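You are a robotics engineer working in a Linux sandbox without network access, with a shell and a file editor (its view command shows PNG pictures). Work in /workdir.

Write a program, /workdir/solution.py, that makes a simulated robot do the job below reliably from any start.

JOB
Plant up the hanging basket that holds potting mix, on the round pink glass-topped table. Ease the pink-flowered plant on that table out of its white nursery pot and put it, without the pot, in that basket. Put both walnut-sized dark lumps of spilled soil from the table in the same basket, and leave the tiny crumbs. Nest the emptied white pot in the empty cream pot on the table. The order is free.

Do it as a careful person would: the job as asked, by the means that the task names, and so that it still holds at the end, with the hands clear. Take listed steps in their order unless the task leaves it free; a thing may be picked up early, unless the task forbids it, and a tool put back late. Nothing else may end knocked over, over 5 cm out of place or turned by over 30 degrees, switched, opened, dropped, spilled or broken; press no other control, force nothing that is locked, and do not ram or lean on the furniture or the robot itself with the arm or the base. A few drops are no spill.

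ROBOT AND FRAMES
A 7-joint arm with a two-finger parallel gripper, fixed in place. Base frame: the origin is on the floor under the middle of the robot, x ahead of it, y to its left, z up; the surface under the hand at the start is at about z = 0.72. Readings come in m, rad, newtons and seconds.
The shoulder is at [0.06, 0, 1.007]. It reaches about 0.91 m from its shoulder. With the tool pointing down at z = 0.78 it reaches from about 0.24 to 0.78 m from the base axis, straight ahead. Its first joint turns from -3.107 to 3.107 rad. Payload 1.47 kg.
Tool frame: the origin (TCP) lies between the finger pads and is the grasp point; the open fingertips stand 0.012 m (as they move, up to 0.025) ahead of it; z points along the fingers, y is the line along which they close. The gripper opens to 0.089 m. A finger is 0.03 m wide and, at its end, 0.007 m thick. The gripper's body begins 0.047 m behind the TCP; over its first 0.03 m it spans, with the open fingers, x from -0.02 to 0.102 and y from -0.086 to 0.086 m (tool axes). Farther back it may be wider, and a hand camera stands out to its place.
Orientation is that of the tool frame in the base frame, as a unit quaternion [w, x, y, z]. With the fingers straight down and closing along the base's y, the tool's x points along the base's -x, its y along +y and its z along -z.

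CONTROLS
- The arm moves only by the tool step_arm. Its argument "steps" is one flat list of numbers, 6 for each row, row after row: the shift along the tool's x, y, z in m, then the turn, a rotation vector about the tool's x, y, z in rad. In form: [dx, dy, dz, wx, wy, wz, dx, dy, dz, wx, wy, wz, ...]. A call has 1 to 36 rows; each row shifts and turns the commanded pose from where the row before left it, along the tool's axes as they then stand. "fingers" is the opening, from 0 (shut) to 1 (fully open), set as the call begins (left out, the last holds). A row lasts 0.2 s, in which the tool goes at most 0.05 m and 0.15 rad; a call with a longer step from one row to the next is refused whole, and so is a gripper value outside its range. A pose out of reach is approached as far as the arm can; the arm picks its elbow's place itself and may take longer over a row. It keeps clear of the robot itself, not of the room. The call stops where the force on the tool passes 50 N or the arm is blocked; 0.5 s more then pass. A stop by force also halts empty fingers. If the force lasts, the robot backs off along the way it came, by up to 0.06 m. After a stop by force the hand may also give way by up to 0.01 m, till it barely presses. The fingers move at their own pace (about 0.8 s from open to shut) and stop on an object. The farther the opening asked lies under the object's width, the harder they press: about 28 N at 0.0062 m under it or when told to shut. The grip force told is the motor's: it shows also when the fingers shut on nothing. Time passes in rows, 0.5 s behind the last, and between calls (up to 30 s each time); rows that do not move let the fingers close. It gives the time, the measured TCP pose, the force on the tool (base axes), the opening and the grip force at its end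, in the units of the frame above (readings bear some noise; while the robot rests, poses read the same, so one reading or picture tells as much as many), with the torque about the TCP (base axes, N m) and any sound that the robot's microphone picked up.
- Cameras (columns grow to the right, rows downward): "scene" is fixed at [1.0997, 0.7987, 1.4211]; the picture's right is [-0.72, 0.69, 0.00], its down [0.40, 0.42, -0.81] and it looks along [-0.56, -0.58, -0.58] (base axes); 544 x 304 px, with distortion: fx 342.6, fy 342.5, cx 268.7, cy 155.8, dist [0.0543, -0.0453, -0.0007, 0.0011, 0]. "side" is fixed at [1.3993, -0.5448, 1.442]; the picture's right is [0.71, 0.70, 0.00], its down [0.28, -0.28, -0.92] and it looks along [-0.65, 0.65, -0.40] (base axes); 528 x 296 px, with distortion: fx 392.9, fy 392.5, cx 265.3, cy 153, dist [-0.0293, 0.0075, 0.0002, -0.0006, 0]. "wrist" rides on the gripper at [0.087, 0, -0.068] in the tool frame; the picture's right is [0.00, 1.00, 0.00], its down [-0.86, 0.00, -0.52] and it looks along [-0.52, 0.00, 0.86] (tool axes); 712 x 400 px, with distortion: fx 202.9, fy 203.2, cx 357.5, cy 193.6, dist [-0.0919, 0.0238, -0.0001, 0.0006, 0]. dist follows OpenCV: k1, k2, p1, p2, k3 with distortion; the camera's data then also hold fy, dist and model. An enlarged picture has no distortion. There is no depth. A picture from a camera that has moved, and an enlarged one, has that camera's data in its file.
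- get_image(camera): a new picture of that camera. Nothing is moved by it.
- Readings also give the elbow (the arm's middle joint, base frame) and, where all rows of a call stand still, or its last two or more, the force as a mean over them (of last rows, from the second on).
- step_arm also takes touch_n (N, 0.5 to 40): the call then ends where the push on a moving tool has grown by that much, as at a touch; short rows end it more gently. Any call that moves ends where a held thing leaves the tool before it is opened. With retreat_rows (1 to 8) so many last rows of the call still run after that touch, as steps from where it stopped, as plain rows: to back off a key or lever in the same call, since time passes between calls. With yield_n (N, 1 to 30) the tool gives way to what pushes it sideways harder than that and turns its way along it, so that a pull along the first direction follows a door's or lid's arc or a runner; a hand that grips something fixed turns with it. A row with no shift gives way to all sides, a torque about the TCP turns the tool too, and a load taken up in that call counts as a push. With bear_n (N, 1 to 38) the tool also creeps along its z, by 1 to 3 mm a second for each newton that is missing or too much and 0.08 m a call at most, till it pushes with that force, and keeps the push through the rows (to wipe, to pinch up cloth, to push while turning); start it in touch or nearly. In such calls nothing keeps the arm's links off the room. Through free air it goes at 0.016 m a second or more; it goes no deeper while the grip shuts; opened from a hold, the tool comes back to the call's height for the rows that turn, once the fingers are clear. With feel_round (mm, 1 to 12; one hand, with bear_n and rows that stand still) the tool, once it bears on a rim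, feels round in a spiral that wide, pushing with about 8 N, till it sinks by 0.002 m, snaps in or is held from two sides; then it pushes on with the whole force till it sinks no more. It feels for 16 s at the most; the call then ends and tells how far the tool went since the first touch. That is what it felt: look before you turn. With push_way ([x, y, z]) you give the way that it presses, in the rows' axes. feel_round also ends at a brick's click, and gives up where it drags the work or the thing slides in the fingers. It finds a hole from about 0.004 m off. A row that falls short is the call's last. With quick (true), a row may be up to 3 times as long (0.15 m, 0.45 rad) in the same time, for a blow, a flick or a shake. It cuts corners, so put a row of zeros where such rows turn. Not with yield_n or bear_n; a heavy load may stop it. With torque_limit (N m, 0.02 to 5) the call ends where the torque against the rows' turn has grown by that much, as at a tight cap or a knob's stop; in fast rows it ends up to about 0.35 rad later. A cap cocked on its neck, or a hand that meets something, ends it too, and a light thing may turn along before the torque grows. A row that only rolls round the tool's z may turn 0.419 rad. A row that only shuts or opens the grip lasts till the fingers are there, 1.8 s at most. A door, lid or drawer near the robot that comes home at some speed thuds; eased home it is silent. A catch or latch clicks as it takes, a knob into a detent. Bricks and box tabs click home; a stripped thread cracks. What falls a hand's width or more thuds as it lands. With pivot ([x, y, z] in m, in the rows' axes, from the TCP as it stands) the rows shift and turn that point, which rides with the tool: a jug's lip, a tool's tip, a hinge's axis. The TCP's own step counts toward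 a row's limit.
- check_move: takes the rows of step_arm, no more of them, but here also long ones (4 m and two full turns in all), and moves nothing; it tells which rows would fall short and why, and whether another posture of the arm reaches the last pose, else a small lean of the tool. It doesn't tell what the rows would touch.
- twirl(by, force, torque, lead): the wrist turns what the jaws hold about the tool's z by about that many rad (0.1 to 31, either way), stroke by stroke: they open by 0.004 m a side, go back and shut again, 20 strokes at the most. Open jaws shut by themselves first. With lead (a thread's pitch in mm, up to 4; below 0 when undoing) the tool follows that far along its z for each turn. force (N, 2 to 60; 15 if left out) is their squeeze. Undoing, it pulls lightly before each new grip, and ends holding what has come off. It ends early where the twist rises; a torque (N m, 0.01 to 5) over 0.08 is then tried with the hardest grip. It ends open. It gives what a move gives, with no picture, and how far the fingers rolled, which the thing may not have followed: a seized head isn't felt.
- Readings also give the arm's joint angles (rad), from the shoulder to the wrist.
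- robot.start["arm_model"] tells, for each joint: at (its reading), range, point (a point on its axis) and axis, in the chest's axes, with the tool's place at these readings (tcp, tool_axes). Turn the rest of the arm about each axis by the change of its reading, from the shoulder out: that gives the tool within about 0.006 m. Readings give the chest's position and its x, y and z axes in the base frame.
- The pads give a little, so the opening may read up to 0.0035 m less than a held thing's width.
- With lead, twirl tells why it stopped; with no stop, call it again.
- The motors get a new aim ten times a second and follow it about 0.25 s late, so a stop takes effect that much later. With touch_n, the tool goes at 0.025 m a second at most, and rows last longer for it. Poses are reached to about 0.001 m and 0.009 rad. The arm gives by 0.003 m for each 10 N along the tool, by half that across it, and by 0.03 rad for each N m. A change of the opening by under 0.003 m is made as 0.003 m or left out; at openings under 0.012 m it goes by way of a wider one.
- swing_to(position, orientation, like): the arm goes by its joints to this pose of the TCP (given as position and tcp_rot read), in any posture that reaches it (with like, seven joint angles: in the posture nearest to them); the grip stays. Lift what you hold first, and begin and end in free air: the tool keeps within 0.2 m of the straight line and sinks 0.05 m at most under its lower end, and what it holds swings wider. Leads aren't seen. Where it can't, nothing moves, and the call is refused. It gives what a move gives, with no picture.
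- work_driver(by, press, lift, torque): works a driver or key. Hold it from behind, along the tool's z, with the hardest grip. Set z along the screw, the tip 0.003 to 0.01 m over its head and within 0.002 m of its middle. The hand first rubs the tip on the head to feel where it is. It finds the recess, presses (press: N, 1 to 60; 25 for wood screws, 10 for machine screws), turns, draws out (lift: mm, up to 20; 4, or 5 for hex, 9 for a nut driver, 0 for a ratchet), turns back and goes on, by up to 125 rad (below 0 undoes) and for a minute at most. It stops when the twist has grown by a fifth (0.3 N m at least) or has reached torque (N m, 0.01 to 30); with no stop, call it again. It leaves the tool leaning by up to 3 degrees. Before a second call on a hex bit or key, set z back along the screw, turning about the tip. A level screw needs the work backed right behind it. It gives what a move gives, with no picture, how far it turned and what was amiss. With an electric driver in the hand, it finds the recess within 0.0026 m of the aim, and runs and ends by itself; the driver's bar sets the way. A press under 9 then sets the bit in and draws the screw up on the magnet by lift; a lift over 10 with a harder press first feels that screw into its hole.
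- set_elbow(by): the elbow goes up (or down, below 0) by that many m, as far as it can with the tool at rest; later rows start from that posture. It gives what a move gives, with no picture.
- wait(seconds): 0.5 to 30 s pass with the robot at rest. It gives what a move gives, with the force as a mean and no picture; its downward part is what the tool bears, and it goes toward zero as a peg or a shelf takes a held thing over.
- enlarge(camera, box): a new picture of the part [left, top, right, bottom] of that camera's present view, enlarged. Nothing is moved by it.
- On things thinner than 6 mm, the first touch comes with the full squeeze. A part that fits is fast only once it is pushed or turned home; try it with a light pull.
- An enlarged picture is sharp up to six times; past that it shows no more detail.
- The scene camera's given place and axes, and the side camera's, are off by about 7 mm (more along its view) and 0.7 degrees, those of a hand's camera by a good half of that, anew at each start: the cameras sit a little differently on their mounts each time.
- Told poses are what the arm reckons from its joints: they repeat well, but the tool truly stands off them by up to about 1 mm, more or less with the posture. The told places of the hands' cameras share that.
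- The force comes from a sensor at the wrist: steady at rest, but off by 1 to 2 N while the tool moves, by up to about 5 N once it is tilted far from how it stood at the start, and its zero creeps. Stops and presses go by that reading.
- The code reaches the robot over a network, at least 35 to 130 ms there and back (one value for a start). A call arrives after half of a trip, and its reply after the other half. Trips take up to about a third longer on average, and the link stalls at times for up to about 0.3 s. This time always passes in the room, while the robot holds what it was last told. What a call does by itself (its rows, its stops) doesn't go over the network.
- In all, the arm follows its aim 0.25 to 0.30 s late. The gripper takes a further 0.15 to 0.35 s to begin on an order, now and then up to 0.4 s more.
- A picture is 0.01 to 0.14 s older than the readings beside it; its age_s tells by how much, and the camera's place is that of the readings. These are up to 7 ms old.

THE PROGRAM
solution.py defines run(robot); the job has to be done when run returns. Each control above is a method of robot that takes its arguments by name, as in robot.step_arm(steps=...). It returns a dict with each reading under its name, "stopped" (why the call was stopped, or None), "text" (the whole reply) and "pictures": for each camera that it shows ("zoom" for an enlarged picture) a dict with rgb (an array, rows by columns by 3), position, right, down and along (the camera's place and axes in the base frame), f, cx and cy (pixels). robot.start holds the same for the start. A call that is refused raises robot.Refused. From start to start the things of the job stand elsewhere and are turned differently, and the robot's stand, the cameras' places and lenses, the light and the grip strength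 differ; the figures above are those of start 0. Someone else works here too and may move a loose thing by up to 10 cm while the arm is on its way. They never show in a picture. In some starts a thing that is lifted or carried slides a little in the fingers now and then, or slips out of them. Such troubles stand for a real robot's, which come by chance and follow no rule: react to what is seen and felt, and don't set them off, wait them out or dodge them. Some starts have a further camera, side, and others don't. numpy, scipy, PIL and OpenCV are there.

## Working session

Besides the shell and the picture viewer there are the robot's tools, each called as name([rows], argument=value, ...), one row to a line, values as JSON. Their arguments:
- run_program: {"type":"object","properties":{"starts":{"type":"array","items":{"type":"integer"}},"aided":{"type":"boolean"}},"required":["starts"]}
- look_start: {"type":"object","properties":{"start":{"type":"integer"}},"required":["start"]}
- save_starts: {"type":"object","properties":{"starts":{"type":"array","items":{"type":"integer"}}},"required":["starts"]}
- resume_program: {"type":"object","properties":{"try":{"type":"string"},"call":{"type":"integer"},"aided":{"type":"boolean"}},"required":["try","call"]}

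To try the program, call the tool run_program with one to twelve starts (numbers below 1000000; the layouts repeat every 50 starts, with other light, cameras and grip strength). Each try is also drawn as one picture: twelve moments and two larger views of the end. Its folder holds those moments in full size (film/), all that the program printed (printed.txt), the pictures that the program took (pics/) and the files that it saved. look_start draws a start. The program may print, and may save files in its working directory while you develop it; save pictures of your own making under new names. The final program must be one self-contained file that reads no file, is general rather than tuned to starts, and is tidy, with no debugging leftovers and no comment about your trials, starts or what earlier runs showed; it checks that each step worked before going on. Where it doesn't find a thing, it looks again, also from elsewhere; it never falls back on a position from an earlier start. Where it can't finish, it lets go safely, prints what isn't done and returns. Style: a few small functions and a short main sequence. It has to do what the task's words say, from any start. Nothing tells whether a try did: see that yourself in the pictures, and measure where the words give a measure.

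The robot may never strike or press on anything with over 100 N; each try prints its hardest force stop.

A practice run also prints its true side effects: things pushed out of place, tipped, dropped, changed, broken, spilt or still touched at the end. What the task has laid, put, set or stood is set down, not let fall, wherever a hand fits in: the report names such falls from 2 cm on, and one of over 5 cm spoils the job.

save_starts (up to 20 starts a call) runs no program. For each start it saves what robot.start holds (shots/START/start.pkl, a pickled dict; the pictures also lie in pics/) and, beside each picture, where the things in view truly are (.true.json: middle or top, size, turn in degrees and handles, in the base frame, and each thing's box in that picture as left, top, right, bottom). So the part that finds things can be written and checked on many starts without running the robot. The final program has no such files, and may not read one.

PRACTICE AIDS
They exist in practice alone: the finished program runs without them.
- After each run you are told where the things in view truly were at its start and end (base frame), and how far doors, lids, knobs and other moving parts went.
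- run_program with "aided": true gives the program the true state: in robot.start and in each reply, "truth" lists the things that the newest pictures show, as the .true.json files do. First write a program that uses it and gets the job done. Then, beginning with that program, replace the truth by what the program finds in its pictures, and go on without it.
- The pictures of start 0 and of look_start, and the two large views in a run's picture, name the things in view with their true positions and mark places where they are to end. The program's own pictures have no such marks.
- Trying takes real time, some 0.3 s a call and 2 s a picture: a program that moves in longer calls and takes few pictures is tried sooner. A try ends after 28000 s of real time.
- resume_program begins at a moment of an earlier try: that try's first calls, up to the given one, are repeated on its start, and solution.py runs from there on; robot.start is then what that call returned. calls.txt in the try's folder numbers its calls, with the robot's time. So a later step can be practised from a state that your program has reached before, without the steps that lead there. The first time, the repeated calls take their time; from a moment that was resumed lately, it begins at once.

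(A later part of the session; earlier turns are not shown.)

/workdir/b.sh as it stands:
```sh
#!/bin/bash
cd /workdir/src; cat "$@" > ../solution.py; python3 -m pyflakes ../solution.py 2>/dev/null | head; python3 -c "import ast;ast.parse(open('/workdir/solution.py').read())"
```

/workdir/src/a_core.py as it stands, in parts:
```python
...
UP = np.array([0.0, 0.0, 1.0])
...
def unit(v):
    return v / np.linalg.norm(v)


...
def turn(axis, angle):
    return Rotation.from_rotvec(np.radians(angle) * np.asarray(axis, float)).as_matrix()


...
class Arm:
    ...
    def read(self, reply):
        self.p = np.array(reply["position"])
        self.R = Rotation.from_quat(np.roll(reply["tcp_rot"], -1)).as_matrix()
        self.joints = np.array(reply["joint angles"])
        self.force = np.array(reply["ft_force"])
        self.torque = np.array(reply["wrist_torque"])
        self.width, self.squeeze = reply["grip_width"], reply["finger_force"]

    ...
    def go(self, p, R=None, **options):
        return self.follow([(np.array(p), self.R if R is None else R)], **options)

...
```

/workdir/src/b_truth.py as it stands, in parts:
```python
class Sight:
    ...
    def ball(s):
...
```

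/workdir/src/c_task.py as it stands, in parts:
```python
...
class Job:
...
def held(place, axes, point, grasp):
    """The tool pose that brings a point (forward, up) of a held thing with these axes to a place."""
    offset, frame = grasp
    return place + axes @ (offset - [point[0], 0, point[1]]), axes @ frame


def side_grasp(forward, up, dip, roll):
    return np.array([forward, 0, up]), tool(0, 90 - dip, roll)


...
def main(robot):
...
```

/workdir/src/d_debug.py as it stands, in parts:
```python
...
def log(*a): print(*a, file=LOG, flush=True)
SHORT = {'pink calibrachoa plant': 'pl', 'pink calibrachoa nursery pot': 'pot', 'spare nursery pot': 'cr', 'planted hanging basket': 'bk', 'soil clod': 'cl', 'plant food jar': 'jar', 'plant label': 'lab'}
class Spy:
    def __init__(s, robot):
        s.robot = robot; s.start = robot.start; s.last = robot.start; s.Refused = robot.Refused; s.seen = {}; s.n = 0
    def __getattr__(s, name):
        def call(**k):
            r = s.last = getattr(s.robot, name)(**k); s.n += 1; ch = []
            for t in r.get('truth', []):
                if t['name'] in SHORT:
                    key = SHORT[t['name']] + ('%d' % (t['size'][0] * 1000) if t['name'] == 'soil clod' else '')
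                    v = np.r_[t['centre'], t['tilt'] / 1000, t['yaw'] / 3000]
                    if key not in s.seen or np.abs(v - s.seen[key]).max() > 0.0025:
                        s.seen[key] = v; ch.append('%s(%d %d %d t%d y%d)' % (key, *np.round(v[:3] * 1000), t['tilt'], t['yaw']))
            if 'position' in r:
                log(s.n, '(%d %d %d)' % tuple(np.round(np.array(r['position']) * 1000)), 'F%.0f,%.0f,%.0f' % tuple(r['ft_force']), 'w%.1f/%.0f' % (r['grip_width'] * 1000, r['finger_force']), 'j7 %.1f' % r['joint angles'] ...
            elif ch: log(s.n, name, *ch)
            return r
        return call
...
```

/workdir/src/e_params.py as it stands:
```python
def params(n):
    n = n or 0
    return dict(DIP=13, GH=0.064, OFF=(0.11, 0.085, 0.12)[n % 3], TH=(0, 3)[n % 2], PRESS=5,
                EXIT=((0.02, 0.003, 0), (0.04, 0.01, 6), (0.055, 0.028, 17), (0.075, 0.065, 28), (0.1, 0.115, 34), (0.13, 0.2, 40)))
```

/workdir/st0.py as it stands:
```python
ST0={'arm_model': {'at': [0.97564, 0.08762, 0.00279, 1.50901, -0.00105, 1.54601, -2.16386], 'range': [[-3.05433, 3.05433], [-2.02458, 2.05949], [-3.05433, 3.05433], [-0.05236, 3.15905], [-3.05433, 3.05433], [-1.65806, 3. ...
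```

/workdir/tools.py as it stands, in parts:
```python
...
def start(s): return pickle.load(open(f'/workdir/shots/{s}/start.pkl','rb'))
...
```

run_program(starts=[1,3,4,5], aided=true)

```text
start 1: the program ran to its end; ended at 328 s after 187 calls; force stops 0; side effects: soil clod on the floor; picture: runs/064_start1/film.png
truly, at the start (base frame, m): pink calibrachoa plant middle [0.378, 0.264, 0.776], turned -45.0 degrees; planted hanging basket middle [0.643, 0.485, 0.798], turned -35.0 degrees; soil clod middle [0.48, 0.066, 0.736], turned -14.0 degrees; soil clod middle [0.504, 0.161, 0.732], turned -119.0 degrees; pink calibrachoa nursery pot middle [0.378, 0.264, 0.781], turned -165.0 degrees; spare nursery pot middle [0.672, 0.163, 0.781], turned -45.0 degrees; pink calibrachoa shoots middle [0.438, 0.26, 0.904], turned to 0.1 degrees (shut 0.0, open -50.0); pink calibrachoa shoots middle [0.376, 0.327, 0.901], turned to 0.2 degrees (shut 0.0, open -50.0); pink calibrachoa shoots middle [0.383, 0.202, 0.896], turned to 0.1 degrees (shut 0.0, open -50.0); pink calibrachoa shoots middle [0.307, 0.273, 0.874], turned to 0.2 degrees (shut 0.0, open -50.0); plant label middle [0.382, 0.48, 0.89], turned 51.0 degrees; plant food jar lid middle [0.36, 0.499, 0.88], turned -39.0 degrees; plant food jar middle [0.36, 0.499, 0.803], turned -39.0 degrees
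truly, at the end (base frame, m): pink calibrachoa plant middle [0.668, 0.563, 0.844], turned -34.0 degrees; planted hanging basket middle [0.654, 0.507, 0.798], turned -39.0 degrees; soil clod middle [0.577, 0.527, 0.805], turned 126.0 degrees; pink calibrachoa nursery pot middle [0.674, 0.163, 0.818], turned 36.0 degrees; spare nursery pot middle [0.674, 0.162, 0.781], turned -48.0 degrees; pink calibrachoa shoots middle [0.701, 0.575, 0.974], turned to -0.7 degrees (shut 0.0, open -50.0); pink calibrachoa shoots middle [0.611, 0.616, 0.937], turned to 0.0 degrees (shut 0.0, open -50.0); pink calibrachoa shoots middle [0.741, 0.633, 0.944], turned to -3.3 degrees (shut 0.0, open -50.0); pink calibrachoa shoots middle [0.675, 0.676, 0.931], turned to -9.0 degrees (shut 0.0, open -50.0); plant label middle [0.382, 0.48, 0.89], turned 51.0 degrees; plant food jar lid middle [0.36, 0.499, 0.88], turned -39.0 degrees; basket hanger cord middle [0.462, 0.498, 0.723]; plant food jar middle [0.36, 0.499, 0.803], turned -39.0 degrees
truly, parts that move: pink calibrachoa shoots turns from 0 (shut) to -50 (open) degrees: 0.1 at the start, 0.1 to 0.1 on the way, 0.1 at the end; pink calibrachoa shoots turns from 0 (shut) to -50 (open) degrees: 0.2 at the start, 0.2 to 0.2 on the way, 0.2 at the end; pink calibrachoa shoots turns from 0 (shut) to -50 (open) degrees: 0.1 at the start, 0.1 to 0.1 on the way, 0.1 at the end; pink calibrachoa shoots turns from 0 (shut) to -50 (open) degrees: 0.2 at the start, 0.2 to 0.2 on the way, 0.2 at the end; pink calibrachoa shoots turns from 0 (shut) to -50 (open) degrees: -10.1 at the start, -10.1 to -10.1 on the way, -10.1 at the end; pink calibrachoa shoots turns from 0 (shut) to -50 (open) degrees: 0.2 at the start, 0.2 to 0.2 on the way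, 0.2 at the end; pink calibrachoa shoots turns from 0 (shut) to -50 (open) degrees: 0.1 at the start, 0.1 to 0.1 on the way, 0.1 at the end; pink calibrachoa shoots turns from 0 (shut) to -50 (open) degrees: 0.2 at the start, 0.2 to 0.2 on the way, 0.2 at the end

start 3: the program ran to its end; ended at 205 s after 115 calls; force stops 0; side effects: none; picture: runs/064_start3/film.png
truly, at the start (base frame, m): pink calibrachoa plant middle [0.342, 0.228, 0.776], turned -45.0 degrees; planted hanging basket middle [0.608, 0.45, 0.798], turned -35.0 degrees; soil clod middle [0.515, 0.15, 0.736], turned 126.0 degrees; soil clod middle [0.469, 0.071, 0.732], turned 162.0 degrees; pink calibrachoa nursery pot middle [0.342, 0.229, 0.781], turned -165.0 degrees; spare nursery pot middle [0.636, 0.128, 0.781], turned -45.0 degrees; pink calibrachoa shoots middle [0.348, 0.167, 0.896], turned to 0.1 degrees (shut 0.0, open -50.0); pink calibrachoa shoots middle [0.403, 0.225, 0.904], turned to 0.1 degrees (shut 0.0, open -50.0); pink calibrachoa shoots middle [0.272, 0.237, 0.874], turned to 0.2 degrees (shut 0.0, open -50.0); pink calibrachoa shoots middle [0.341, 0.292, 0.901], turned to 0.2 degrees (shut 0.0, open -50.0)
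truly, at the end (base frame, m): pink calibrachoa plant middle [0.642, 0.497, 0.835], turned -51.0 degrees; planted hanging basket middle [0.608, 0.45, 0.798], turned -35.0 degrees; soil clod middle [0.539, 0.462, 0.804], turned 164.0 degrees; soil clod middle [0.579, 0.378, 0.803], turned -132.0 degrees; pink calibrachoa nursery pot middle [0.633, 0.127, 0.815], turned 171.0 degrees; spare nursery pot middle [0.633, 0.127, 0.781], turned -43.0 degrees; pink calibrachoa shoots middle [0.668, 0.428, 0.955], turned to -1.5 degrees (shut 0.0, open -50.0); pink calibrachoa shoots middle [0.584, 0.434, 0.92], turned to 0.0 degrees (shut 0.0, open -50.0); pink calibrachoa shoots middle [0.638, 0.366, 0.878], turned to -15.6 degrees (shut 0.0, open -50.0); pink calibrachoa shoots middle [0.7, 0.379, 0.889], turned to -2.0 degrees (shut 0.0, open -50.0); plant label middle [0.346, 0.444, 0.89], turned 51.0 degrees; plant food jar lid middle [0.324, 0.464, 0.88], turned -39.0 degrees; basket hanger cord middle [0.427, 0.462, 0.723]; plant food jar middle [0.324, 0.464, 0.803], turned -39.0 degrees
truly, parts that move: pink calibrachoa shoots turns from 0 (shut) to -50 (open) degrees: 0.1 at the start, 0.1 to 0.1 on the way, 0.1 at the end; pink calibrachoa shoots turns from 0 (shut) to -50 (open) degrees: 0.1 at the start, 0.1 to 0.1 on the way, 0.1 at the end; pink calibrachoa shoots turns from 0 (shut) to -50 (open) degrees: 0.2 at the start, 0.2 to 0.2 on the way, 0.2 at the end; pink calibrachoa shoots turns from 0 (shut) to -50 (open) degrees: 0.2 at the start, 0.2 to 0.2 on the way, 0.2 at the end; pink calibrachoa shoots turns from 0 (shut) to -50 (open) degrees: -9.8 at the start, -9.8 to -9.8 on the way, -9.8 at the end; pink calibrachoa shoots turns from 0 (shut) to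 -50 (open) degrees: 0.2 at the start, 0.2 to 0.2 on the way, 0.2 at the end; pink calibrachoa shoots turns from 0 (shut) to -50 (open) degrees: 0.1 at the start, 0.1 to 0.1 on the way, 0.1 at the end; pink calibrachoa shoots turns from 0 (shut) to -50 (open) degrees: 0.2 at the start, 0.2 to 0.2 on the way, 0.2 at the end

start 4: the program ran to its end; ended at 218 s after 114 calls; force stops 0; side effects: soil clod broken; soil clod is still touched; pink main is still touched; basket planted is still touched; pink main shoots1 is still touched; picture: runs/064_start4/film.png
truly, at the start (base frame, m): pink calibrachoa plant middle [0.378, 0.264, 0.776], turned -45.0 degrees; planted hanging basket middle [0.644, 0.485, 0.798], turned -35.0 degrees; soil clod middle [0.585, 0.086, 0.736], turned 53.0 degrees; soil clod middle [0.49, 0.204, 0.732], turned -53.0 degrees; pink calibrachoa nursery pot middle [0.378, 0.264, 0.781], turned -165.0 degrees; spare nursery pot middle [0.672, 0.163, 0.781], turned -45.0 degrees; pink calibrachoa shoots middle [0.376, 0.327, 0.901], turned to 0.2 degrees (shut 0.0, open -50.0); plant label middle [0.382, 0.479, 0.89], turned 51.0 degrees; plant food jar lid middle [0.36, 0.499, 0.88], turned -39.0 degrees; pink calibrachoa shoots middle [0.307, 0.272, 0.874], turned to 0.2 degrees (shut 0.0, open -50.0); pink calibrachoa shoots middle [0.438, 0.26, 0.904], turned to 0.1 degrees (shut 0.0, open -50.0); pink calibrachoa shoots middle [0.384, 0.202, 0.896], turned to 0.1 degrees (shut 0.0, open -50.0); plant food jar middle [0.36, 0.499, 0.803], turned -39.0 degrees
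truly, at the end (base frame, m): pink calibrachoa plant middle [0.67, 0.568, 0.865], turned -34.0 degrees; planted hanging basket middle [0.653, 0.506, 0.798], turned -38.0 degrees; soil clod middle [0.58, 0.514, 0.809], turned 175.0 degrees; soil clod middle [0.628, 0.448, 0.802], turned -11.0 degrees; pink calibrachoa nursery pot middle [0.676, 0.16, 0.82], turned 30.0 degrees; spare nursery pot middle [0.676, 0.16, 0.781], turned -41.0 degrees; pink calibrachoa shoots middle [0.603, 0.624, 0.951], turned to -3.2 degrees (shut 0.0, open -50.0); pink calibrachoa shoots middle [0.685, 0.584, 0.997], turned to -0.8 degrees (shut 0.0, open -50.0); pink calibrachoa shoots middle [0.663, 0.689, 0.935], turned to 0.7 degrees (shut 0.0, open -50.0); pink calibrachoa shoots middle [0.733, 0.64, 0.969], turned to 0.3 degrees (shut 0.0, open -50.0); basket hanger cord middle [0.463, 0.497, 0.723]; basket hanger hook middle [0.445, 0.58, 0.723], turned 15.0 degrees; plant label middle [0.382, 0.479, 0.89], turned 51.0 degrees; plant food jar lid middle [0.36, 0.499, 0.88], turned -39.0 degrees; plant food jar middle [0.36, 0.499, 0.803], turned -39.0 degrees
truly, parts that move: pink calibrachoa shoots turns from 0 (shut) to -50 (open) degrees: 0.2 at the start, 0.2 to 0.2 on the way, 0.2 at the end; pink calibrachoa shoots turns from 0 (shut) to -50 (open) degrees: 0.2 at the start, 0.2 to 0.2 on the way, 0.2 at the end; pink calibrachoa shoots turns from 0 (shut) to -50 (open) degrees: 0.1 at the start, 0.1 to 0.1 on the way, 0.1 at the end; pink calibrachoa shoots turns from 0 (shut) to -50 (open) degrees: 0.1 at the start, 0.1 to 0.1 on the way, 0.1 at the end; pink calibrachoa shoots turns from 0 (shut) to -50 (open) degrees: -9.2 at the start, -9.2 to -9.2 on the way, -9.2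 at the end; pink calibrachoa shoots turns from 0 (shut) to -50 (open) degrees: 0.2 at the start, 0.2 to 0.2 on the way, 0.2 at the end; pink calibrachoa shoots turns from 0 (shut) to -50 (open) degrees: 0.1 at the start, 0.1 to 0.1 on the way, 0.1 at the end; pink calibrachoa shoots turns from 0 (shut) to -50 (open) degrees: 0.2 at the start, 0.2 to 0.2 on the way, 0.2 at the end
EXC Setback('stopped in row 27: the arm was blocked (hand on something outside); the commanded

start 5: the program ran to its end; ended at 179 s after 94 calls; force stops 0; side effects: soil clod broken; pink main shoots1 is still touched; picture: runs/064_start5/film.png
truly, at the start (base frame, m): pink calibrachoa plant middle [0.378, 0.193, 0.776], turned -45.0 degrees; planted hanging basket middle [0.643, 0.415, 0.798], turned -35.0 degrees; soil clod middle [0.578, 0.005, 0.736], turned 116.0 degrees; soil clod middle [0.532, 0.086, 0.732], turned 43.0 degrees; pink calibrachoa nursery pot middle [0.378, 0.193, 0.781], turned -165.0 degrees; spare nursery pot middle [0.672, 0.092, 0.781], turned -45.0 degrees; pink calibrachoa shoots middle [0.383, 0.132, 0.896], turned to 0.1 degrees (shut 0.0, open -50.0); pink calibrachoa shoots middle [0.438, 0.189, 0.904], turned to 0.1 degrees (shut 0.0, open -50.0); pink calibrachoa shoots middle [0.307, 0.202, 0.874], turned to 0.2 degrees (shut 0.0, open -50.0); pink calibrachoa shoots middle [0.376, 0.256, 0.901], turned to 0.2 degrees (shut 0.0, open -50.0); plant label middle [0.382, 0.409, 0.89], turned 51.0 degrees; plant food jar lid middle [0.36, 0.428, 0.88], turned -39.0 degrees
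truly, at the end (base frame, m): pink calibrachoa plant middle [0.433, 0.131, 0.77], turned -41.0 degrees; planted hanging basket middle [0.651, 0.42, 0.798], turned -33.0 degrees; soil clod middle [0.579, 0.423, 0.805], turned -23.0 degrees; soil clod middle [0.618, 0.35, 0.805], turned 162.0 degrees; pink calibrachoa nursery pot middle [0.67, 0.089, 0.818], turned -162.0 degrees; spare nursery pot middle [0.67, 0.09, 0.781], turned -42.0 degrees; pink calibrachoa shoots middle [0.513, 0.191, 0.861], turned to -1.2 degrees (shut 0.0, open -50.0); pink calibrachoa shoots middle [0.427, 0.238, 0.827], turned to -1.4 degrees (shut 0.0, open -50.0); pink calibrachoa shoots middle [0.551, 0.205, 0.794], turned to -0.3 degrees (shut 0.0, open -50.0); pink calibrachoa shoots middle [0.497, 0.258, 0.786], turned to -16.3 degrees (shut 0.0, open -50.0); soil crumb middle [0.345, 0.255, 0.725], turned -44.0 degrees; soil crumb middle [0.305, 0.203, 0.725], turned -45.0 degrees; soil crumb middle [0.287, 0.244, 0.724], turned -45.0 degrees; soil crumb middle [0.291, 0.277, 0.724], turned -45.0 degrees; soil crumb middle [0.3, 0.307, 0.725], turned -45.0 degrees; soil crumb middle [0.304, 0.34, 0.724], turned -45.0 degrees
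truly, parts that move: pink calibrachoa shoots turns from 0 (shut) to -50 (open) degrees: 0.1 at the start, 0.1 to 0.1 on the way, 0.1 at the end; pink calibrachoa shoots turns from 0 (shut) to -50 (open) degrees: 0.1 at the start, 0.1 to 0.1 on the way, 0.1 at the end; pink calibrachoa shoots turns from 0 (shut) to -50 (open) degrees: 0.2 at the start, 0.2 to 0.2 on the way, 0.2 at the end; pink calibrachoa shoots turns from 0 (shut) to -50 (open) degrees: 0.2 at the start, 0.2 to 0.2 on the way, 0.2 at the end; pink calibrachoa shoots turns from 0 (shut) to -50 (open) degrees: -9.1 at the start, -9.1 to -9.1 on the way, -9.1 at the end; pink calibrachoa shoots turns from 0 (shut) to -50 (open) degrees: 0.2 at the start, 0.2 to 0.2 on the way, 0.2 at the end; pink calibrachoa shoots turns from 0 (shut) to -50 (open) degrees: 0.1 at the start, 0.1 to 0.1 on the way, 0.1 at the end; pink calibrachoa shoots turns from 0 (shut) to -50 (open) degrees: 0.2 at the start, 0.2 to 0.2 on the way, 0.2 at the end
EXC Setback('stopped in row 10: the held thing left the tool; the commanded pose is now the me
```

```bash
cd /workdir; for s in 1 3; do echo "=== $s"; sed -n '/PHASE pot/,$p' runs/064_start$s/log.txt | cut -c1-170; done
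```

```text
=== 1
PHASE pot
122 (457 54 1047) F0,0,-0 w0.0/23 j7 -1.8 
123 (499 118 1047) F0,0,-0 w0.0/23 j7 -2.0 
124 (474 149 788) F-0,-1,0 w0.0/22 j7 -1.8 
126 (426 206 758) F-0,-0,0 w0.0/23 j7 -2.6 
127 (426 206 758) F-0,-0,0 w88.9/0 j7 -2.6 
128 (397 241 758) F0,-0,-0 w88.9/0 j7 -2.7 
129 (373 270 757) F0,-1,-0 w88.9/0 j7 -2.7  pl(368 276 779 t5 y-41) cl49(572 498 804 t101 y142) pot(369 275 784 t4 y-162)
130 (372 270 758) F0,-1,0 w86.4/27 j7 -2.7 
131 (372 270 783) F-0,1,-4 w86.1/27 j7 -2.7  pl(367 278 804 t5 y-41) pot(368 276 808 t4 y-162)
PHASE pour
132 (386 88 785) F0,0,-4 w86.4/28 j7 -2.9  pl(385 99 805 t13 y-78) pot(385 98 810 t12 y162)
133 (388 133 798) F0,-0,-4 w86.8/28 j7 -1.9  pl(397 153 803 t62 y-96) pot(399 156 808 t62 y146)
134 (393 143 804) F1,-0,-2 w84.3/24 j7 -0.9  pl(404 167 803 t75 y-64) pot(405 168 804 t76 y149)
135 (398 153 839) F0,-1,-2 w85.1/28 j7 -0.5  pl(412 182 832 t88 y-31) pot(409 176 832 t91 y155)
136 (396 147 852) F0,-0,-3 w82.3/16 j7 -0.4  pl(416 187 834 t96 y-21) pot(406 169 841 t98 y157)
137 (384 124 850) F0,-0,-2 w82.3/16 j7 -0.5  pl(413 180 828 t96 y-22) pot(395 147 839 t98 y157)
138 (372 98 842) F-0,-0,-1 w81.9/17 j7 -0.6  pl(421 199 782 t72 y-54) pot(381 120 826 t118 y166)
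139 (366 86 820) F0,-0,1 w82.3/16 j7 -0.6  pl(430 200 768 t72 y-62) pot(376 108 805 t118 y167)
140 (360 72 802) F0,-1,2 w82.3/16 j7 -0.6  pot(371 95 790 t110 y163)
141 (342 34 797) F0,0,0 w81.9/14 j7 -0.8  pl(432 195 769 t71 y-62) pot(353 57 786 t102 y159) cr(674 160 781 t0 y-42)
142 (334 18 820) F0,-0,-0 w81.9/15 j7 -0.9  pot(345 42 809 t100 y158)
BALL [0.432 0.195 0.769] [0.85 0.41 0.33] branch 15
PHASE stand
144 (448 -16 847) F0,-0,-0 w81.9/15 j7 -2.0  pot(453 11 854 t64 y162)
145 (544 88 781) F-0,-0,0 w80.8/10 j7 -2.6  pl(429 200 769 t70 y-61) pot(543 96 815 t6 y169)
146 (544 88 751) F-0,-0,-0 w80.5/10 j7 -2.6 in row 9: the force on the tool chan pot(543 96 785 t4 y169)
147 (544 88 751) F-0,-0,0 w88.9/0 j7 -2.6  pot(543 94 781 t0 y170)
148 (544 80 743) F-0,-0,0 w88.9/0 j7 -2.6 
149 (551 -1 742) F-0,-1,0 w88.9/0 j7 -2.6 
150 (554 -30 952) F0,-0,0 w88.9/0 j7 -2.1 
PHASE nest
RIM -134.99999999999997 1.0 0.027824549821473428
152 (507 58 980) F0,-0,0 w31.5/0 j7 -2.3 
153 (507 58 865) F-0,0,-0 w31.5/0 j7 -2.3 
155 (507 58 840) F0,-0,0 w31.5/0 j7 -2.3 
156 (507 58 840) F0,-0,0 w11.5/0 j7 -2.3 
157 (507 58 840) F0,-0,0 w6.6/28 j7 -2.3 
158 (506 58 980) F0,-0,-0 w5.6/27 j7 -2.3  pot(542 92 921 t0 y174)
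160 (675 210 980) F-0,-0,0 w5.6/27 j7 0.4  pot(675 160 921 t0 y39)
162 (674 212 910) F0,-0,0 w5.6/27 j7 0.5  pot(672 161 851 t0 y39)
163 (673 212 877) F-0,-0,1 w5.6/27 j7 0.5 in row 10: the force on the tool cha pot(672 162 818 t0 y39)
164 (673 212 877) F0,-0,0 w19.9/0 j7 0.5 
165 (673 224 976) F0,-0,-0 w19.9/0 j7 0.4 
PHASE ball
BALL [0.429 0.199 0.769] [0.83 0.44 0.33] branch 21
167 (394 114 843) F-0,-0,0 w88.9/0 j7 2.1 
BALL [0.429 0.199 0.769] [0.83 0.44 0.33] branch 21
169 (442 202 777) F-6,-8,-1 w88.9/0 j7 2.1  pl(446 199 773 t73 y-51) bk(647 491 798 t0 y-37) cl49(573 508 803 t99 y140)
170 (444 202 776) F-5,-7,-1 w83.3/8 j7 2.1  pl(443 202 771 t72 y-52)
171 (444 202 776) F-5,-7,0 w83.3/15 j7 2.1 
PHASE plant
172 (446 206 873) F-0,-1,-3 w82.9/17 j7 0.4  pl(446 203 872 t34 y-54) bk(654 507 798 t0 y-39) cl49(578 528 805 t87 y130)
173 (446 206 969) F0,-0,-3 w82.9/16 j7 0.7  pl(447 204 969 t34 y-34)
174 (659 568 969) F-1,0,-4 w82.9/17 j7 1.2  pl(660 566 968 t34 y-35)
175 (660 568 914) F-0,-0,-3 w82.9/17 j7 1.1  pl(660 565 913 t33 y-35)
BALL [0.66  0.566 0.913] [0.05 0.55 0.83] branch 59
177 (660 567 857) F1,-0,1 w82.9/17 j7 1.0 in row 22: the force on the tool cha pl(661 565 856 t34 y-35)
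178 (660 567 858) F1,-0,0 w82.9/17 j7 1.0 
179 (660 567 859) F1,-1,3 w88.9/0 j7 1.0  pl(662 567 847 t34 y-35)
180 (655 549 860) F0,1,2 w88.9/0 j7 0.9 
181 (652 527 867) F-0,0,0 w88.9/0 j7 1.0  pl(665 564 845 t33 y-34)
182 (650 512 886) F-0,-0,0 w88.9/0 j7 1.3 
183 (646 494 923) F-0,-0,0 w88.9/0 j7 1.7  pl(668 563 844 t33 y-34)
184 (641 469 973) F0,-0,0 w88.9/0 j7 1.9 
185 (635 439 1057) F0,-0,-0 w88.9/0 j7 2.1 
186 (635 439 1058) F-0,-0,0 w88.9/0 j7 2.1 
BALL [0.668 0.563 0.844] [0.14 0.52 0.84] branch 47
=== 3
PHASE pot
52 (464 84 1048) F-0,0,0 w0.0/20 j7 -1.8  cl41(573 381 807 t89 y-116)
53 (438 114 789) F-0,0,-1 w0.0/19 j7 -2.1 
55 (391 171 758) F-1,0,-0 w0.0/20 j7 -3.0 
56 (391 171 757) F-1,0,-0 w88.9/0 j7 -3.0 
57 (361 206 757) F-0,0,-1 w88.9/0 j7 -3.0  cl41(575 380 806 t97 y-120)
58 (337 236 759) F-0,-0,-1 w88.9/0 j7 -3.0  pl(332 242 780 t6 y-41) cl41(578 378 805 t111 y-129) pot(333 240 784 t4 y-161)
59 (337 236 760) F-1,0,-0 w86.9/26 j7 -3.0 
60 (336 236 785) F-1,1,-4 w86.9/26 j7 -3.0  pl(331 242 804 t6 y-41) pot(331 242 809 t6 y-161)
PHASE pour
61 (350 54 787) F-0,1,-0 w89.1/0 j7 -3.1  pl(350 65 789 t42 y-69) pot(350 66 794 t42 y171)
62 (352 97 797) F-0,-0,-3 w89.5/27 j7 -1.8  pl(357 106 787 t74 y-41) pot(358 110 791 t74 y151)
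63 (357 109 803) F-1,-0,-2 w88.9/26 j7 -0.8  pl(361 116 791 t88 y-26) pot(362 119 792 t89 y156)
64 (362 118 838) F-0,-0,-2 w85.1/23 j7 -0.5  pl(375 142 817 t96 y-24) pot(366 125 822 t100 y158)
65 (359 113 852) F-0,0,-2 w82.7/18 j7 -0.4  pl(382 157 821 t97 y-27) pot(362 118 834 t106 y160)
66 (349 90 851) F-0,0,-2 w82.7/17 j7 -0.4  pl(381 154 814 t92 y-30) pot(352 95 833 t106 y159)
67 (336 63 843) F-0,-0,-2 w82.7/17 j7 -0.4  pl(379 148 801 t83 y-34) cl49(538 461 805 t21 y167) pot(339 68 825 t107 y160)
68 (330 51 820) F0,-1,-0 w82.7/17 j7 -0.4  pl(373 171 771 t67 y-36) pot(333 57 802 t109 y161)
69 (326 39 802) F-0,-1,5 w83.2/18 j7 -0.5  pot(329 45 786 t105 y159)
70 (305 0 798) F-0,-0,0 w82.7/18 j7 -0.5  pot(309 7 781 t96 y157)
71 (299 -17 820) F0,0,-0 w82.7/17 j7 -0.5  pot(302 -9 802 t93 y156)
BALL [0.373 0.171 0.771] [0.45 0.81 0.38] branch 41
PHASE stand
73 (413 -51 847) F-1,0,-0 w82.7/17 j7 -1.4  pot(416 -34 838 t57 y162)
74 (507 54 781) F-1,0,-0 w82.5/16 j7 -1.9  pot(506 72 793 t2 y169)
75 (507 53 769) F-1,0,-0 w82.5/16 j7 -1.9 in row 5: the force on the tool chan pot(506 70 782 t0 y169)
76 (507 53 769) F-1,0,-0 w88.9/0 j7 -1.9 
77 (508 46 762) F-1,0,-0 w88.9/0 j7 -1.9 
78 (515 -37 760) F-1,0,-1 w88.9/0 j7 -2.0 
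79 (516 -64 969) F-1,0,-0 w88.9/0 j7 -1.6 
PHASE nest
RIM -165.0 -1.0 0.04861549970984403
81 (456 56 980) F-0,0,0 w31.7/0 j7 1.6 
82 (457 57 865) F-0,0,0 w31.7/0 j7 1.6 
84 (457 57 839) F-0,-0,-0 w31.7/0 j7 1.5 
85 (456 57 839) F-0,0,0 w12.3/0 j7 1.5 
86 (456 57 839) F-0,0,0 w6.4/27 j7 1.5 
87 (456 56 981) F-0,0,-0 w6.4/26 j7 1.6  pot(504 69 923 t1 y170)
89 (588 115 979) F-0,-0,-0 w6.4/26 j7 1.4  pot(635 128 921 t1 y170)
91 (586 114 911) F-0,0,-0 w6.4/26 j7 1.4  pot(633 127 853 t1 y170)
92 (586 114 873) F0,-0,0 w6.4/26 j7 1.3 in row 13: the force on the tool cha pot(633 127 815 t0 y170) cr(633 127 781 t0 y-44)
93 (585 114 872) F-0,0,0 w20.0/0 j7 1.3 
94 (573 111 971) F-1,-0,-0 w20.0/0 j7 1.4 
PHASE ball
BALL [0.373 0.171 0.771] [0.45 0.81 0.38] branch 41
96 (387 77 841) F0,0,-0 w88.9/0 j7 1.6 
BALL [0.373 0.171 0.771] [0.45 0.81 0.38] branch 41
98 (384 185 782) F-1,-1,-1 w88.9/0 j7 1.6 
99 (383 185 783) F-1,0,-0 w84.7/18 j7 1.6 
PHASE plant
100 (385 185 878) F-1,-0,-4 w84.7/18 j7 0.4  pl(383 190 857 t3 y-47)
101 (383 185 969) F-1,-0,-4 w84.7/17 j7 0.8  pl(384 190 948 t3 y-61)
102 (630 558 970) F-1,0,-4 w84.7/18 j7 1.2  pl(630 563 949 t3 y-61)
103 (630 557 914) F-1,-0,-4 w84.7/18 j7 1.0  pl(631 561 893 t3 y-61)
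BALL [0.631 0.562 0.894] [0.02 0.05 1.  ] branch 59
105 (630 556 890) F-1,-1,-1 w84.7/18 j7 1.0 in row 11: the force on the tool cha pl(631 561 869 t3 y-61)
106 (630 556 890) F-0,-1,-2 w84.7/18 j7 1.0 
107 (630 556 890) F-1,-0,-1 w88.9/0 j7 1.0 
108 (625 538 893) F-1,0,-1 w88.9/0 j7 1.0  pl(631 558 869 t3 y-61)
109 (623 516 900) F-1,-0,-1 w88.9/0 j7 1.1  pl(633 561 869 t6 y-61) cl41(579 378 804 t114 y-133)
110 (620 503 918) F-1,-0,-0 w88.9/0 j7 1.3 
111 (615 483 955) F-1,0,-0 w88.9/0 j7 1.6 
112 (611 458 1005) F-1,-0,-0 w88.9/0 j7 1.7  pl(633 564 869 t9 y-57)
113 (603 430 1090) F-0,0,-0 w88.9/0 j7 1.9  pl(642 497 835 t55 y-51)
114 (603 430 1090) F-1,0,-0 w88.9/0 j7 1.9 
BALL [0.642 0.497 0.835] [ 0.04 -0.82  0.58] branch -87
```

```bash
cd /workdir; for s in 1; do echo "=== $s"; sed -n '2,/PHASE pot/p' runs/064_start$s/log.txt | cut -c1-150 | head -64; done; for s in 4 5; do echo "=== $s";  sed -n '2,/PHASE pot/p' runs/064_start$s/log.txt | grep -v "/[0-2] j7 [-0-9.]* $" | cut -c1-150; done
```

```text
=== 1
1 get_image pl(378 264 776 t0 y-45) bk(643 485 798 t0 y-35) cl49(480 66 736 t2 y-14) cl41(504 161 732 t0 y-119) pot(378 264 781 t0 y-165) cr(672 163 7
CLOD [0.48  0.066 0.736] clear 0.023883685280980522 z [ 0.  0. -1.] x [-0.707 -0.707 -0.   ]
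5 (463 100 1054) F-0,0,0 w66.1/0 j7 1.7 
6 (479 66 945) F-0,-0,0 w66.1/0 j7 2.5 
7 (480 66 805) F0,-0,-1 w66.1/0 j7 2.5 
9 (480 66 745) F-0,0,0 w66.1/0 j7 2.6 
10 (480 66 746) F-0,-0,0 w52.8/0 j7 2.6 
11 (480 66 746) F0,0,1 w50.0/0 j7 2.6 
12 (480 66 746) F0,-0,1 w47.3/1 j7 2.6 
13 (481 66 746) F1,-1,3 w45.5/4 j7 2.6 
14 (480 66 747) F0,-0,3 w44.1/8 j7 2.6 
15 (480 66 754) F0,-0,-0 w43.7/8 j7 2.6  cl49(479 67 743 t0 y-13)
16 (480 66 945) F-0,0,-1 w43.7/9 j7 2.5  cl49(479 67 934 t0 y-14)
DROP [0.554 0.47  0.81 ] clear 0.01100000000000008 z [-0.  0. -1.] x [ 1. -0. -0.]
17 (608 237 951) F-0,-0,0 w43.7/8 j7 2.8  cl49(607 238 940 t0 y-14)
18 (555 470 950) F0,-0,0 w43.0/7 j7 0.9  cl49(555 468 939 t2 y124)
19 (555 470 891) F-0,-0,-1 w43.0/7 j7 1.0  cl49(555 468 880 t2 y124)
20 (555 471 846) F0,0,0 w43.0/7 j7 1.0 in row 14: the force on the tool cha cl49(555 469 835 t2 y124)
21 (555 471 846) F0,0,0 w55.3/0 j7 1.0  cl49(577 483 810 t82 y128)
22 (554 469 948) F0,0,-0 w55.3/0 j7 0.9  cl49(574 499 805 t105 y143)
CLOD [0.504 0.161 0.732] clear 0.0145259311506429 z [-0.089  0.33  -0.94 ] x [ 0.243 -0.908 -0.342]
24 (522 94 938) F1,-0,1 w66.1/0 j7 1.2 
25 (510 141 805) F0,-0,-0 w66.1/0 j7 1.3 
27 (503 161 748) F0,-0,0 w66.1/0 j7 1.3 
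28 (503 161 748) F0,-0,-0 w53.2/0 j7 1.3 
29 (503 161 748) F0,-0,0 w50.0/0 j7 1.3 
30 (503 161 748) F0,-0,-0 w47.3/0 j7 1.3 
31 (503 161 748) F0,-0,0 w43.0/0 j7 1.3 
32 (503 161 748) F0,-0,-0 w39.9/0 j7 1.3 
33 (503 161 748) F0,-0,-0 w37.1/0 j7 1.3 
34 (503 161 748) F0,-0,0 w36.0/6 j7 1.3 
35 (503 161 748) F0,-0,0 w35.3/13 j7 1.3 
36 (504 161 756) F-0,0,-0 w35.3/13 j7 1.3  cl41(505 161 740 t0 y-119)
37 (516 112 886) F0,-0,-0 w31.5/0 j7 1.2 in row 6: the held thing left the to cl41(520 -212 100 t162 y-163)
SETBACK stopped in row 6: the held thing left the tool; the commanded pose is now the measured one
38 (516 112 950) F0,0,-0 w31.5/0 j7 1.2  cl41(-15 -765 22 t75 y73)
39 get_image cl41(-44 -755 17 t124 y144)
CLOD [-0.044 -0.755  0.017] clear 0.8093934540965811 z [-0.242 -0.242 -0.94 ] x [-0.664 -0.664  0.342]
40 (4 -707 935) F-0,-0,-0 w65.5/0 j7 0.8  cl41(-55 -764 11 t163 y111)
41 (-28 -740 804) F0,-0,-0 w65.5/0 j7 0.7 
43 (4 -707 936) F0,0,-0 w65.5/0 j7 0.8 
SETBACK the clod has moved
44 (4 -708 950) F0,0,0 w65.5/0 j7 0.7 
CLOD [-0.055 -0.764  0.011] clear 0.8213544383553291 z [-0.242 -0.242 -0.94 ] x [-0.664 -0.664  0.342]
46 (-6 -715 937) F0,0,0 w65.5/0 j7 0.7 
47 (-40 -750 805) F-0,-0,0 w65.5/0 j7 0.7 
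49 (-55 -763 746) F0,0,-0 w65.5/0 j7 0.7 
50 (-56 -764 746) F0,0,0 w52.5/0 j7 0.7 
51 (-56 -764 745) F0,0,-0 w49.7/0 j7 0.7 
52 (-56 -764 745) F0,0,0 w46.5/0 j7 0.7 
53 (-56 -764 745) F0,0,0 w43.7/0 j7 0.7 
54 (-56 -764 745) F0,0,0 w40.3/0 j7 0.7 
55 (-56 -764 745) F0,0,0 w37.4/0 j7 0.7 
56 (-56 -764 745) F0,0,0 w34.3/0 j7 0.7 
57 (-56 -764 745) F0,0,0 w31.5/0 j7 0.7 
58 (-56 -764 745) F0,0,0 w28.3/0 j7 0.7 
59 (-56 -764 745) F0,-0,0 w24.5/0 j7 0.7 
60 (-56 -764 745) F0,0,0 w21.7/0 j7 0.7 
61 (-56 -764 745) F0,0,0 w66.1/0 j7 0.7 
62 (-5 -716 936) F0,0,0 w66.1/0 j7 0.8 
SETBACK missed the clod
63 (-6 -716 948) F0,0,-0 w66.1/0 j7 0.7 
CLOD [-0.055 -0.764  0.011] clear 0.8213544383553291 z [-0.242 -0.242 -0.94 ] x [-0.664 -0.664  0.342]
65 (-6 -715 936) F-0,0,-0 w66.1/0 j7 0.7 
=== 4
1 get_image pl(378 264 776 t0 y-45) bk(644 485 798 t0 y-35) cl49(585 86 736 t0 y53) cl41(490 204 732 t0 y-53) pot(378 264 781 t0 y-165) cr(672 163 781
CLOD [0.585 0.086 0.736] clear 0.00905571326710767 z [ 0.  0. -1.] x [-0.707 -0.707 -0.   ]
14 (585 86 746) F0,-0,1 w36.8/14 j7 2.4 
15 (585 87 750) F0,-0,0 w40.6/0 j7 2.4 in row 2: the held thing left the to
SETBACK stopped in row 2: the held thing left the tool; the commanded pose is now the measured one
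CLOD [0.584 0.086 0.736] clear 0.009790496050048315 z [ 0.  0. -1.] x [-0.707 -0.707 -0.   ]
28 (584 86 746) F0,-0,0 w36.8/7 j7 2.4 
29 (584 85 754) F-0,-0,-0 w36.8/6 j7 2.4  cl49(585 86 744 t0 y51)
30 (583 85 945) F-1,0,-0 w36.8/6 j7 2.5  cl49(584 86 935 t0 y50)
DROP [0.555 0.47  0.81 ] clear 0.01100000000000008 z [-0.  0. -1.] x [ 1. -0. -0.]
31 (608 238 951) F0,-0,-0 w36.8/6 j7 2.7  cl49(609 238 941 t0 y50)
32 (555 470 950) F0,-0,0 w36.8/6 j7 0.8  cl49(555 471 941 t0 y-175)
33 (555 469 890) F-0,-0,-0 w36.8/6 j7 0.8  cl49(555 470 880 t0 y-174)
34 (556 470 832) F1,-0,1 w36.8/6 j7 0.8 in row 17: the force on the tool cha cl49(556 471 823 t0 y-175)
35 (556 470 833) F0,0,0 w48.6/0 j7 0.8  cl49(569 478 815 t9 y178)
CLOD [0.49  0.204 0.732] clear 0.00041707245115903124 z [-0.354  0.354 -0.866] x [ 0.612 -0.612 -0.5  ]
47 (490 204 749) F-1,-1,5 w36.8/6 j7 0.7 
48 (490 204 749) F-2,-1,5 w36.8/5 j7 0.7 
49 (490 204 749) F-1,-1,5 w35.2/11 j7 0.7 
50 (490 204 754) F0,-0,-1 w34.9/10 j7 0.7  cl41(489 205 738 t0 y-53)
51 (562 133 922) F-0,-0,-0 w34.9/10 j7 0.8  cl41(561 134 906 t0 y-53)
DROP [0.586 0.416 0.81 ] clear 0.01100000000000008 z [-0. -0. -1.] x [ 0.707  0.707 -0.   ]
52 (607 238 950) F0,-0,-0 w34.9/10 j7 1.2  cl41(613 233 936 t31 y-53)
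53 (585 416 951) F0,-0,0 w34.6/9 j7 -0.0  cl41(590 422 937 t34 y38)
54 (586 417 890) F0,-0,-0 w34.6/9 j7 -0.0  cl41(591 423 876 t34 y38)
55 (586 416 836) F0,-0,0 w34.6/9 j7 -0.0 in row 16: the force on the tool cha cl41(591 423 823 t34 y38)
56 (586 416 837) F0,-0,1 w46.1/0 j7 -0.0  cl41(614 429 813 t26 y23)
57 (585 417 949) F-0,-0,-1 w46.1/0 j7 -0.0  cl41(608 429 812 t12 y8)
PHASE pot
=== 5
1 get_image pl(378 193 776 t0 y-45) bk(643 415 798 t0 y-35) cl49(578 5 736 t0 y116) cl41(532 86 732 t0 y43) pot(378 193 781 t0 y-165) cr(672 92 781 t0
CLOD [0.578 0.005 0.736] clear 0.020741108171278715 z [ 0.  0. -1.] x [-0.707 -0.707 -0.   ]
13 (579 4 746) F1,-2,4 w46.4/6 j7 2.1 
14 (579 4 747) F2,-2,4 w45.6/11 j7 2.1  cl49(581 3 736 t0 y117)
15 (579 6 753) F1,0,-1 w45.2/9 j7 2.1  cl49(580 5 742 t1 y117)
16 (577 5 945) F0,0,-1 w45.2/9 j7 2.3  cl49(578 4 935 t0 y117)
DROP [0.554 0.399 0.81 ] clear 0.01100000000000008 z [-0.  0. -1.] x [ 1. -0. -0.]
17 (607 168 950) F0,0,-1 w45.2/9 j7 2.5  cl49(609 166 939 t0 y117) jar(360 428 803 t0 y-39)
18 (555 400 950) F0,-0,0 w45.2/9 j7 0.7  cl49(555 400 939 t0 y-108)
19 (554 399 889) F0,0,0 w45.2/9 j7 0.7  cl49(553 400 878 t1 y-108)
20 (554 400 846) F1,1,0 w45.2/9 j7 0.7 in row 13: the force on the tool cha cl49(553 400 834 t1 y-108)
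21 (554 400 846) F0,1,0 w56.8/0 j7 0.7  cl49(572 420 807 t93 y-37)
22 (554 398 951) F0,0,0 w56.8/0 j7 0.7  cl49(572 421 807 t95 y-25)
CLOD [0.532 0.086 0.732] clear 0.007523331881662175 z [-0.  0. -1.] x [ 0.259 -0.966 -0.   ]
35 (532 87 745) F0,0,0 w34.4/7 j7 1.3 
36 (532 87 753) F1,0,-0 w34.4/6 j7 1.3  cl41(532 86 741 t0 y44)
37 (532 86 945) F1,0,-1 w34.4/7 j7 1.5  cl41(532 86 933 t0 y44)
DROP [0.585 0.346 0.81 ] clear 0.01100000000000008 z [-0. -0. -1.] x [ 0.707  0.707 -0.   ]
38 (608 167 949) F0,0,0 w34.4/7 j7 1.5  cl41(609 166 936 t0 y44)
39 (586 346 952) F0,-0,0 w33.6/5 j7 -0.2  cl41(586 346 939 t3 y168)
40 (585 346 888) F0,0,0 w33.6/5 j7 -0.2  cl41(585 345 876 t3 y167)
41 (585 346 834) F1,0,1 w33.6/4 j7 -0.2 in row 16: the force on the tool cha cl41(585 345 821 t3 y168)
42 (586 346 835) F2,0,0 w45.6/0 j7 -0.2  cl41(602 349 809 t61 y147)
43 (584 346 948) F0,0,0 w45.6/0 j7 -0.2  cl41(605 346 808 t60 y151)
PHASE pot
```

```bash
cd /workdir; for s in 4 5; do echo "=== $s";  sed -n '/PHASE pour/,/PHASE stand/p;/PHASE ball/,/olution.py/p' runs/064_start$s/log.txt | cut -c1-160; done
```

```text
=== 4
PHASE pour
69 (386 90 786) F-0,-1,-4 w86.7/28 j7 -2.9  pl(386 101 806 t11 y-80) pot(386 100 811 t9 y159)
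70 (388 132 798) F-0,-0,-4 w88.0/28 j7 -1.9  pl(397 153 803 t58 y-101) pot(398 155 808 t58 y143)
71 (394 146 804) F0,-1,-1 w86.1/26 j7 -0.9  pl(405 167 802 t76 y-69) pot(406 170 803 t78 y150)
72 (398 152 839) F-1,-2,-2 w85.8/24 j7 -0.5  pl(410 177 830 t88 y-31) pot(409 176 831 t90 y154)
73 (396 148 852) F1,-1,0 w86.1/28 j7 -0.4  pl(411 180 840 t93 y-19) pot(407 170 842 t97 y158)
74 (384 125 850) F0,-1,-2 w82.6/12 j7 -0.5  pl(412 181 828 t95 y-23) pot(394 147 838 t98 y158)
75 (372 100 843) F0,-0,-0 w82.6/13 j7 -0.6  pl(430 200 770 t70 y-62) pot(382 121 827 t119 y168)
76 (366 86 819) F-1,-1,2 w82.6/13 j7 -0.6  pot(376 108 804 t116 y167)
77 (361 74 802) F0,-1,3 w82.6/13 j7 -0.6  pot(372 96 789 t108 y163)
78 (342 34 799) F0,-0,1 w82.6/13 j7 -0.7  pot(353 57 787 t103 y160) cr(674 159 781 t0 y-42)
79 (335 19 819) F0,-1,-0 w82.6/13 j7 -0.9  pot(346 42 808 t101 y159)
BALL [0.432 0.198 0.769] [0.86 0.39 0.32] branch 17
PHASE stand
PHASE ball
BALL [0.43  0.201 0.769] [0.84 0.42 0.33] branch 21
104 (392 118 844) F-0,-1,-1 w89.0/0 j7 2.1 
BALL [0.43  0.201 0.769] [0.84 0.42 0.33] branch 21
106 (444 203 778) F-7,-8,-1 w89.0/0 j7 2.1  pl(449 203 773 t74 y-52) bk(650 495 798 t0 y-37) cl49(576 499 808 t23 y177) cl41(614 439 809 t12 y7)
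107 (445 204 777) F-4,-7,-2 w82.9/5 j7 2.1  pl(446 205 771 t73 y-53)
108 (445 204 777) F-4,-6,-0 w82.9/16 j7 2.1 
PHASE plant
109 (447 206 874) F-1,-1,-4 w81.9/15 j7 0.4  pl(449 207 875 t37 y-52) bk(655 506 798 t0 y-40) cl49(583 515 810 t10 y173) cl41(625 446 808 t35 y24)
110 (445 204 968) F-1,-1,-4 w81.9/16 j7 0.7  pl(447 205 969 t34 y-33)
111 (659 564 971) F-1,-1,-4 w81.9/16 j7 1.1  pl(660 565 972 t34 y-32)
112 (659 565 914) F-1,-1,-4 w81.9/16 j7 1.0  pl(660 566 915 t34 y-33)
BALL [0.66  0.566 0.915] [0.05 0.55 0.83] branch 57
114 (668 567 863) F-1,-2,-3 w81.9/16 j7 0.9 in row 27: the arm was blocked (hand pl(670 568 864 t33 y-34) cl49(580 514 809 t10 y175) cl41(628 448 802 t51 y-11)
  plant(job, axes)
    ~~~~~^^^^^^^^^^^
  File "solution.py", line 455, in plant
=== 5
PHASE pour
55 (386 18 785) F-0,1,-3 w86.8/22 j7 -2.9  pl(385 29 806 t11 y-80) pot(385 27 810 t10 y160)
56 (389 62 798) F-0,-0,-3 w85.6/22 j7 -2.0  pl(398 83 802 t64 y-94) pot(400 85 806 t63 y146)
57 (394 73 804) F1,0,-2 w84.8/15 j7 -1.1  pl(405 97 804 t75 y-62) pot(406 98 805 t76 y150)
58 (399 81 839) F1,-0,-2 w84.4/17 j7 -0.7  pl(412 108 832 t88 y-30) pot(410 105 832 t91 y155)
59 (396 77 852) F1,-0,-3 w83.2/12 j7 -0.6  pl(417 117 834 t96 y-21) pot(407 100 840 t98 y157)
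60 (386 53 850) F1,0,-3 w82.8/12 j7 -0.7  pl(415 110 827 t96 y-22) pot(397 76 839 t98 y157)
61 (373 28 844) F1,0,-1 w82.8/12 j7 -0.7  pl(421 134 775 t70 y-54) pot(382 50 827 t119 y167)
62 (367 15 820) F0,-1,2 w82.8/12 j7 -0.8  pl(435 129 768 t72 y-55) pot(377 38 804 t117 y166)
63 (361 2 802) F1,-0,3 w82.8/12 j7 -0.8  pot(372 26 789 t108 y162)
64 (342 -37 799) F1,0,-0 w82.8/12 j7 -0.8  pl(437 124 769 t71 y-55) pot(354 -13 787 t103 y159)
65 (335 -52 819) F1,0,-1 w82.8/11 j7 -1.0  pot(347 -28 809 t101 y158)
BALL [0.437 0.124 0.769] [0.8  0.5  0.33] branch 16
PHASE stand
PHASE ball
BALL [0.437 0.125 0.769] [0.79 0.51 0.33] branch 17
90 (408 37 843) F0,1,1 w88.8/0 j7 1.9 
BALL [0.437 0.125 0.769] [0.79 0.51 0.33] branch 17
92 (450 130 778) F-6,-6,0 w88.8/0 j7 2.0  pl(441 123 772 t71 y-48)
93 (449 130 780) F-9,-7,4 w85.2/18 j7 2.0 
PHASE plant
94 (453 133 837) F0,1,1 w82.8/0 j7 1.0 in row 10: the held thing left the t pl(433 131 770 t69 y-41) bk(651 420 798 t0 y-33) cl49(579 423 805 t97 y-23) cl41(618
tion.py", line 524, in run
    try: main(Spy(robot))
         ~~~~^^^^^^^^^^^^
  File "solution.py", line 496, in main
```

```bash
cd /workdir
cd src; python3 - <<'E'
s=open('d_debug.py').read()
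s=s.replace("            if 'position' in r:\n","""            sh = [t for t in r.get('truth', []) if t['name'] == 'pink calibrachoa shoots']
            bent = sorted(int(t['now']) for t in sh if abs(t['now']) > 11)
            if bent: ch.append('sh%s' % bent)
            ch += ['%s=%s' % (k, str(r[k])[:60]) for k in r if k not in KEYS]
            if 'position' in r:
""")
s=s.replace("class Spy:","KEYS = {'stopped', 'text', 'time_s', 'position', 'tcp_rot', 'ft_force', 'wrist_torque', 'grip_width', 'finger_force', 'joint angles', 'elbow', 'chest position', 'chest axes', 'pictures', 'arm_model', 'truth', 'taken'}\nclass Spy:")
s=s.replace("s.start = robot.start;","s.start = dict(robot.start); s.start.setdefault('arm_model', None);")
s=s.replace("    try: main(Spy(robot))","    try: globals().get('probe', main)(Spy(robot))")
s+='''
exec(open.__self__.__dict__.get('x', '')) if False else None
'''*0
st=open('../st0.py').read()
s+=st+'''
_K = Kinematics
def Kinematics(start): return _K(start if start['time_s'] == 0 else ST0)
'''
open('d_debug.py','w').write(s)
E
cat > p1.py <<'E'
def probe(robot):
    job = Job(robot); arm = job.arm
    foot, axis, branch = job.sight.ball()
    def pose(forward, up, dip, lean):
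        f = -turn(-axis, -lean) @ unit(UP - axis * axis[2])
        return held(foot, np.column_stack([f, np.cross(axis, f), axis]), (0, 0), side_grasp(forward, up, dip, 0))
    arm.go(*pose(-0.11, -0.01, 0, 25), fingers=1.0)
    for a in ((-0.05, -0.005, 0, 25), (-0.02, 0.0, 0, 25), (-0.01, 0.015, 0, 30), (-0.005, 0.03, 3, 36), (-0.004, 0.04, 6, 42), (-0.004, 0.05, 8, 42), (-0.004, 0.06, 10, 42), (-0.004, 0.066, 13, 42)):
        log(a); arm.go(*pose(*a), step=0.006, sweep=0.06)
    robot.get_image(camera='wrist'); robot.enlarge(camera='side', box=[150, 100, 330, 240])
    job.sight.ball()
E
../b.sh a_core.py b_truth.py c_task.py d_debug.py e_params.py p1.py
```

```text
(no output)
```

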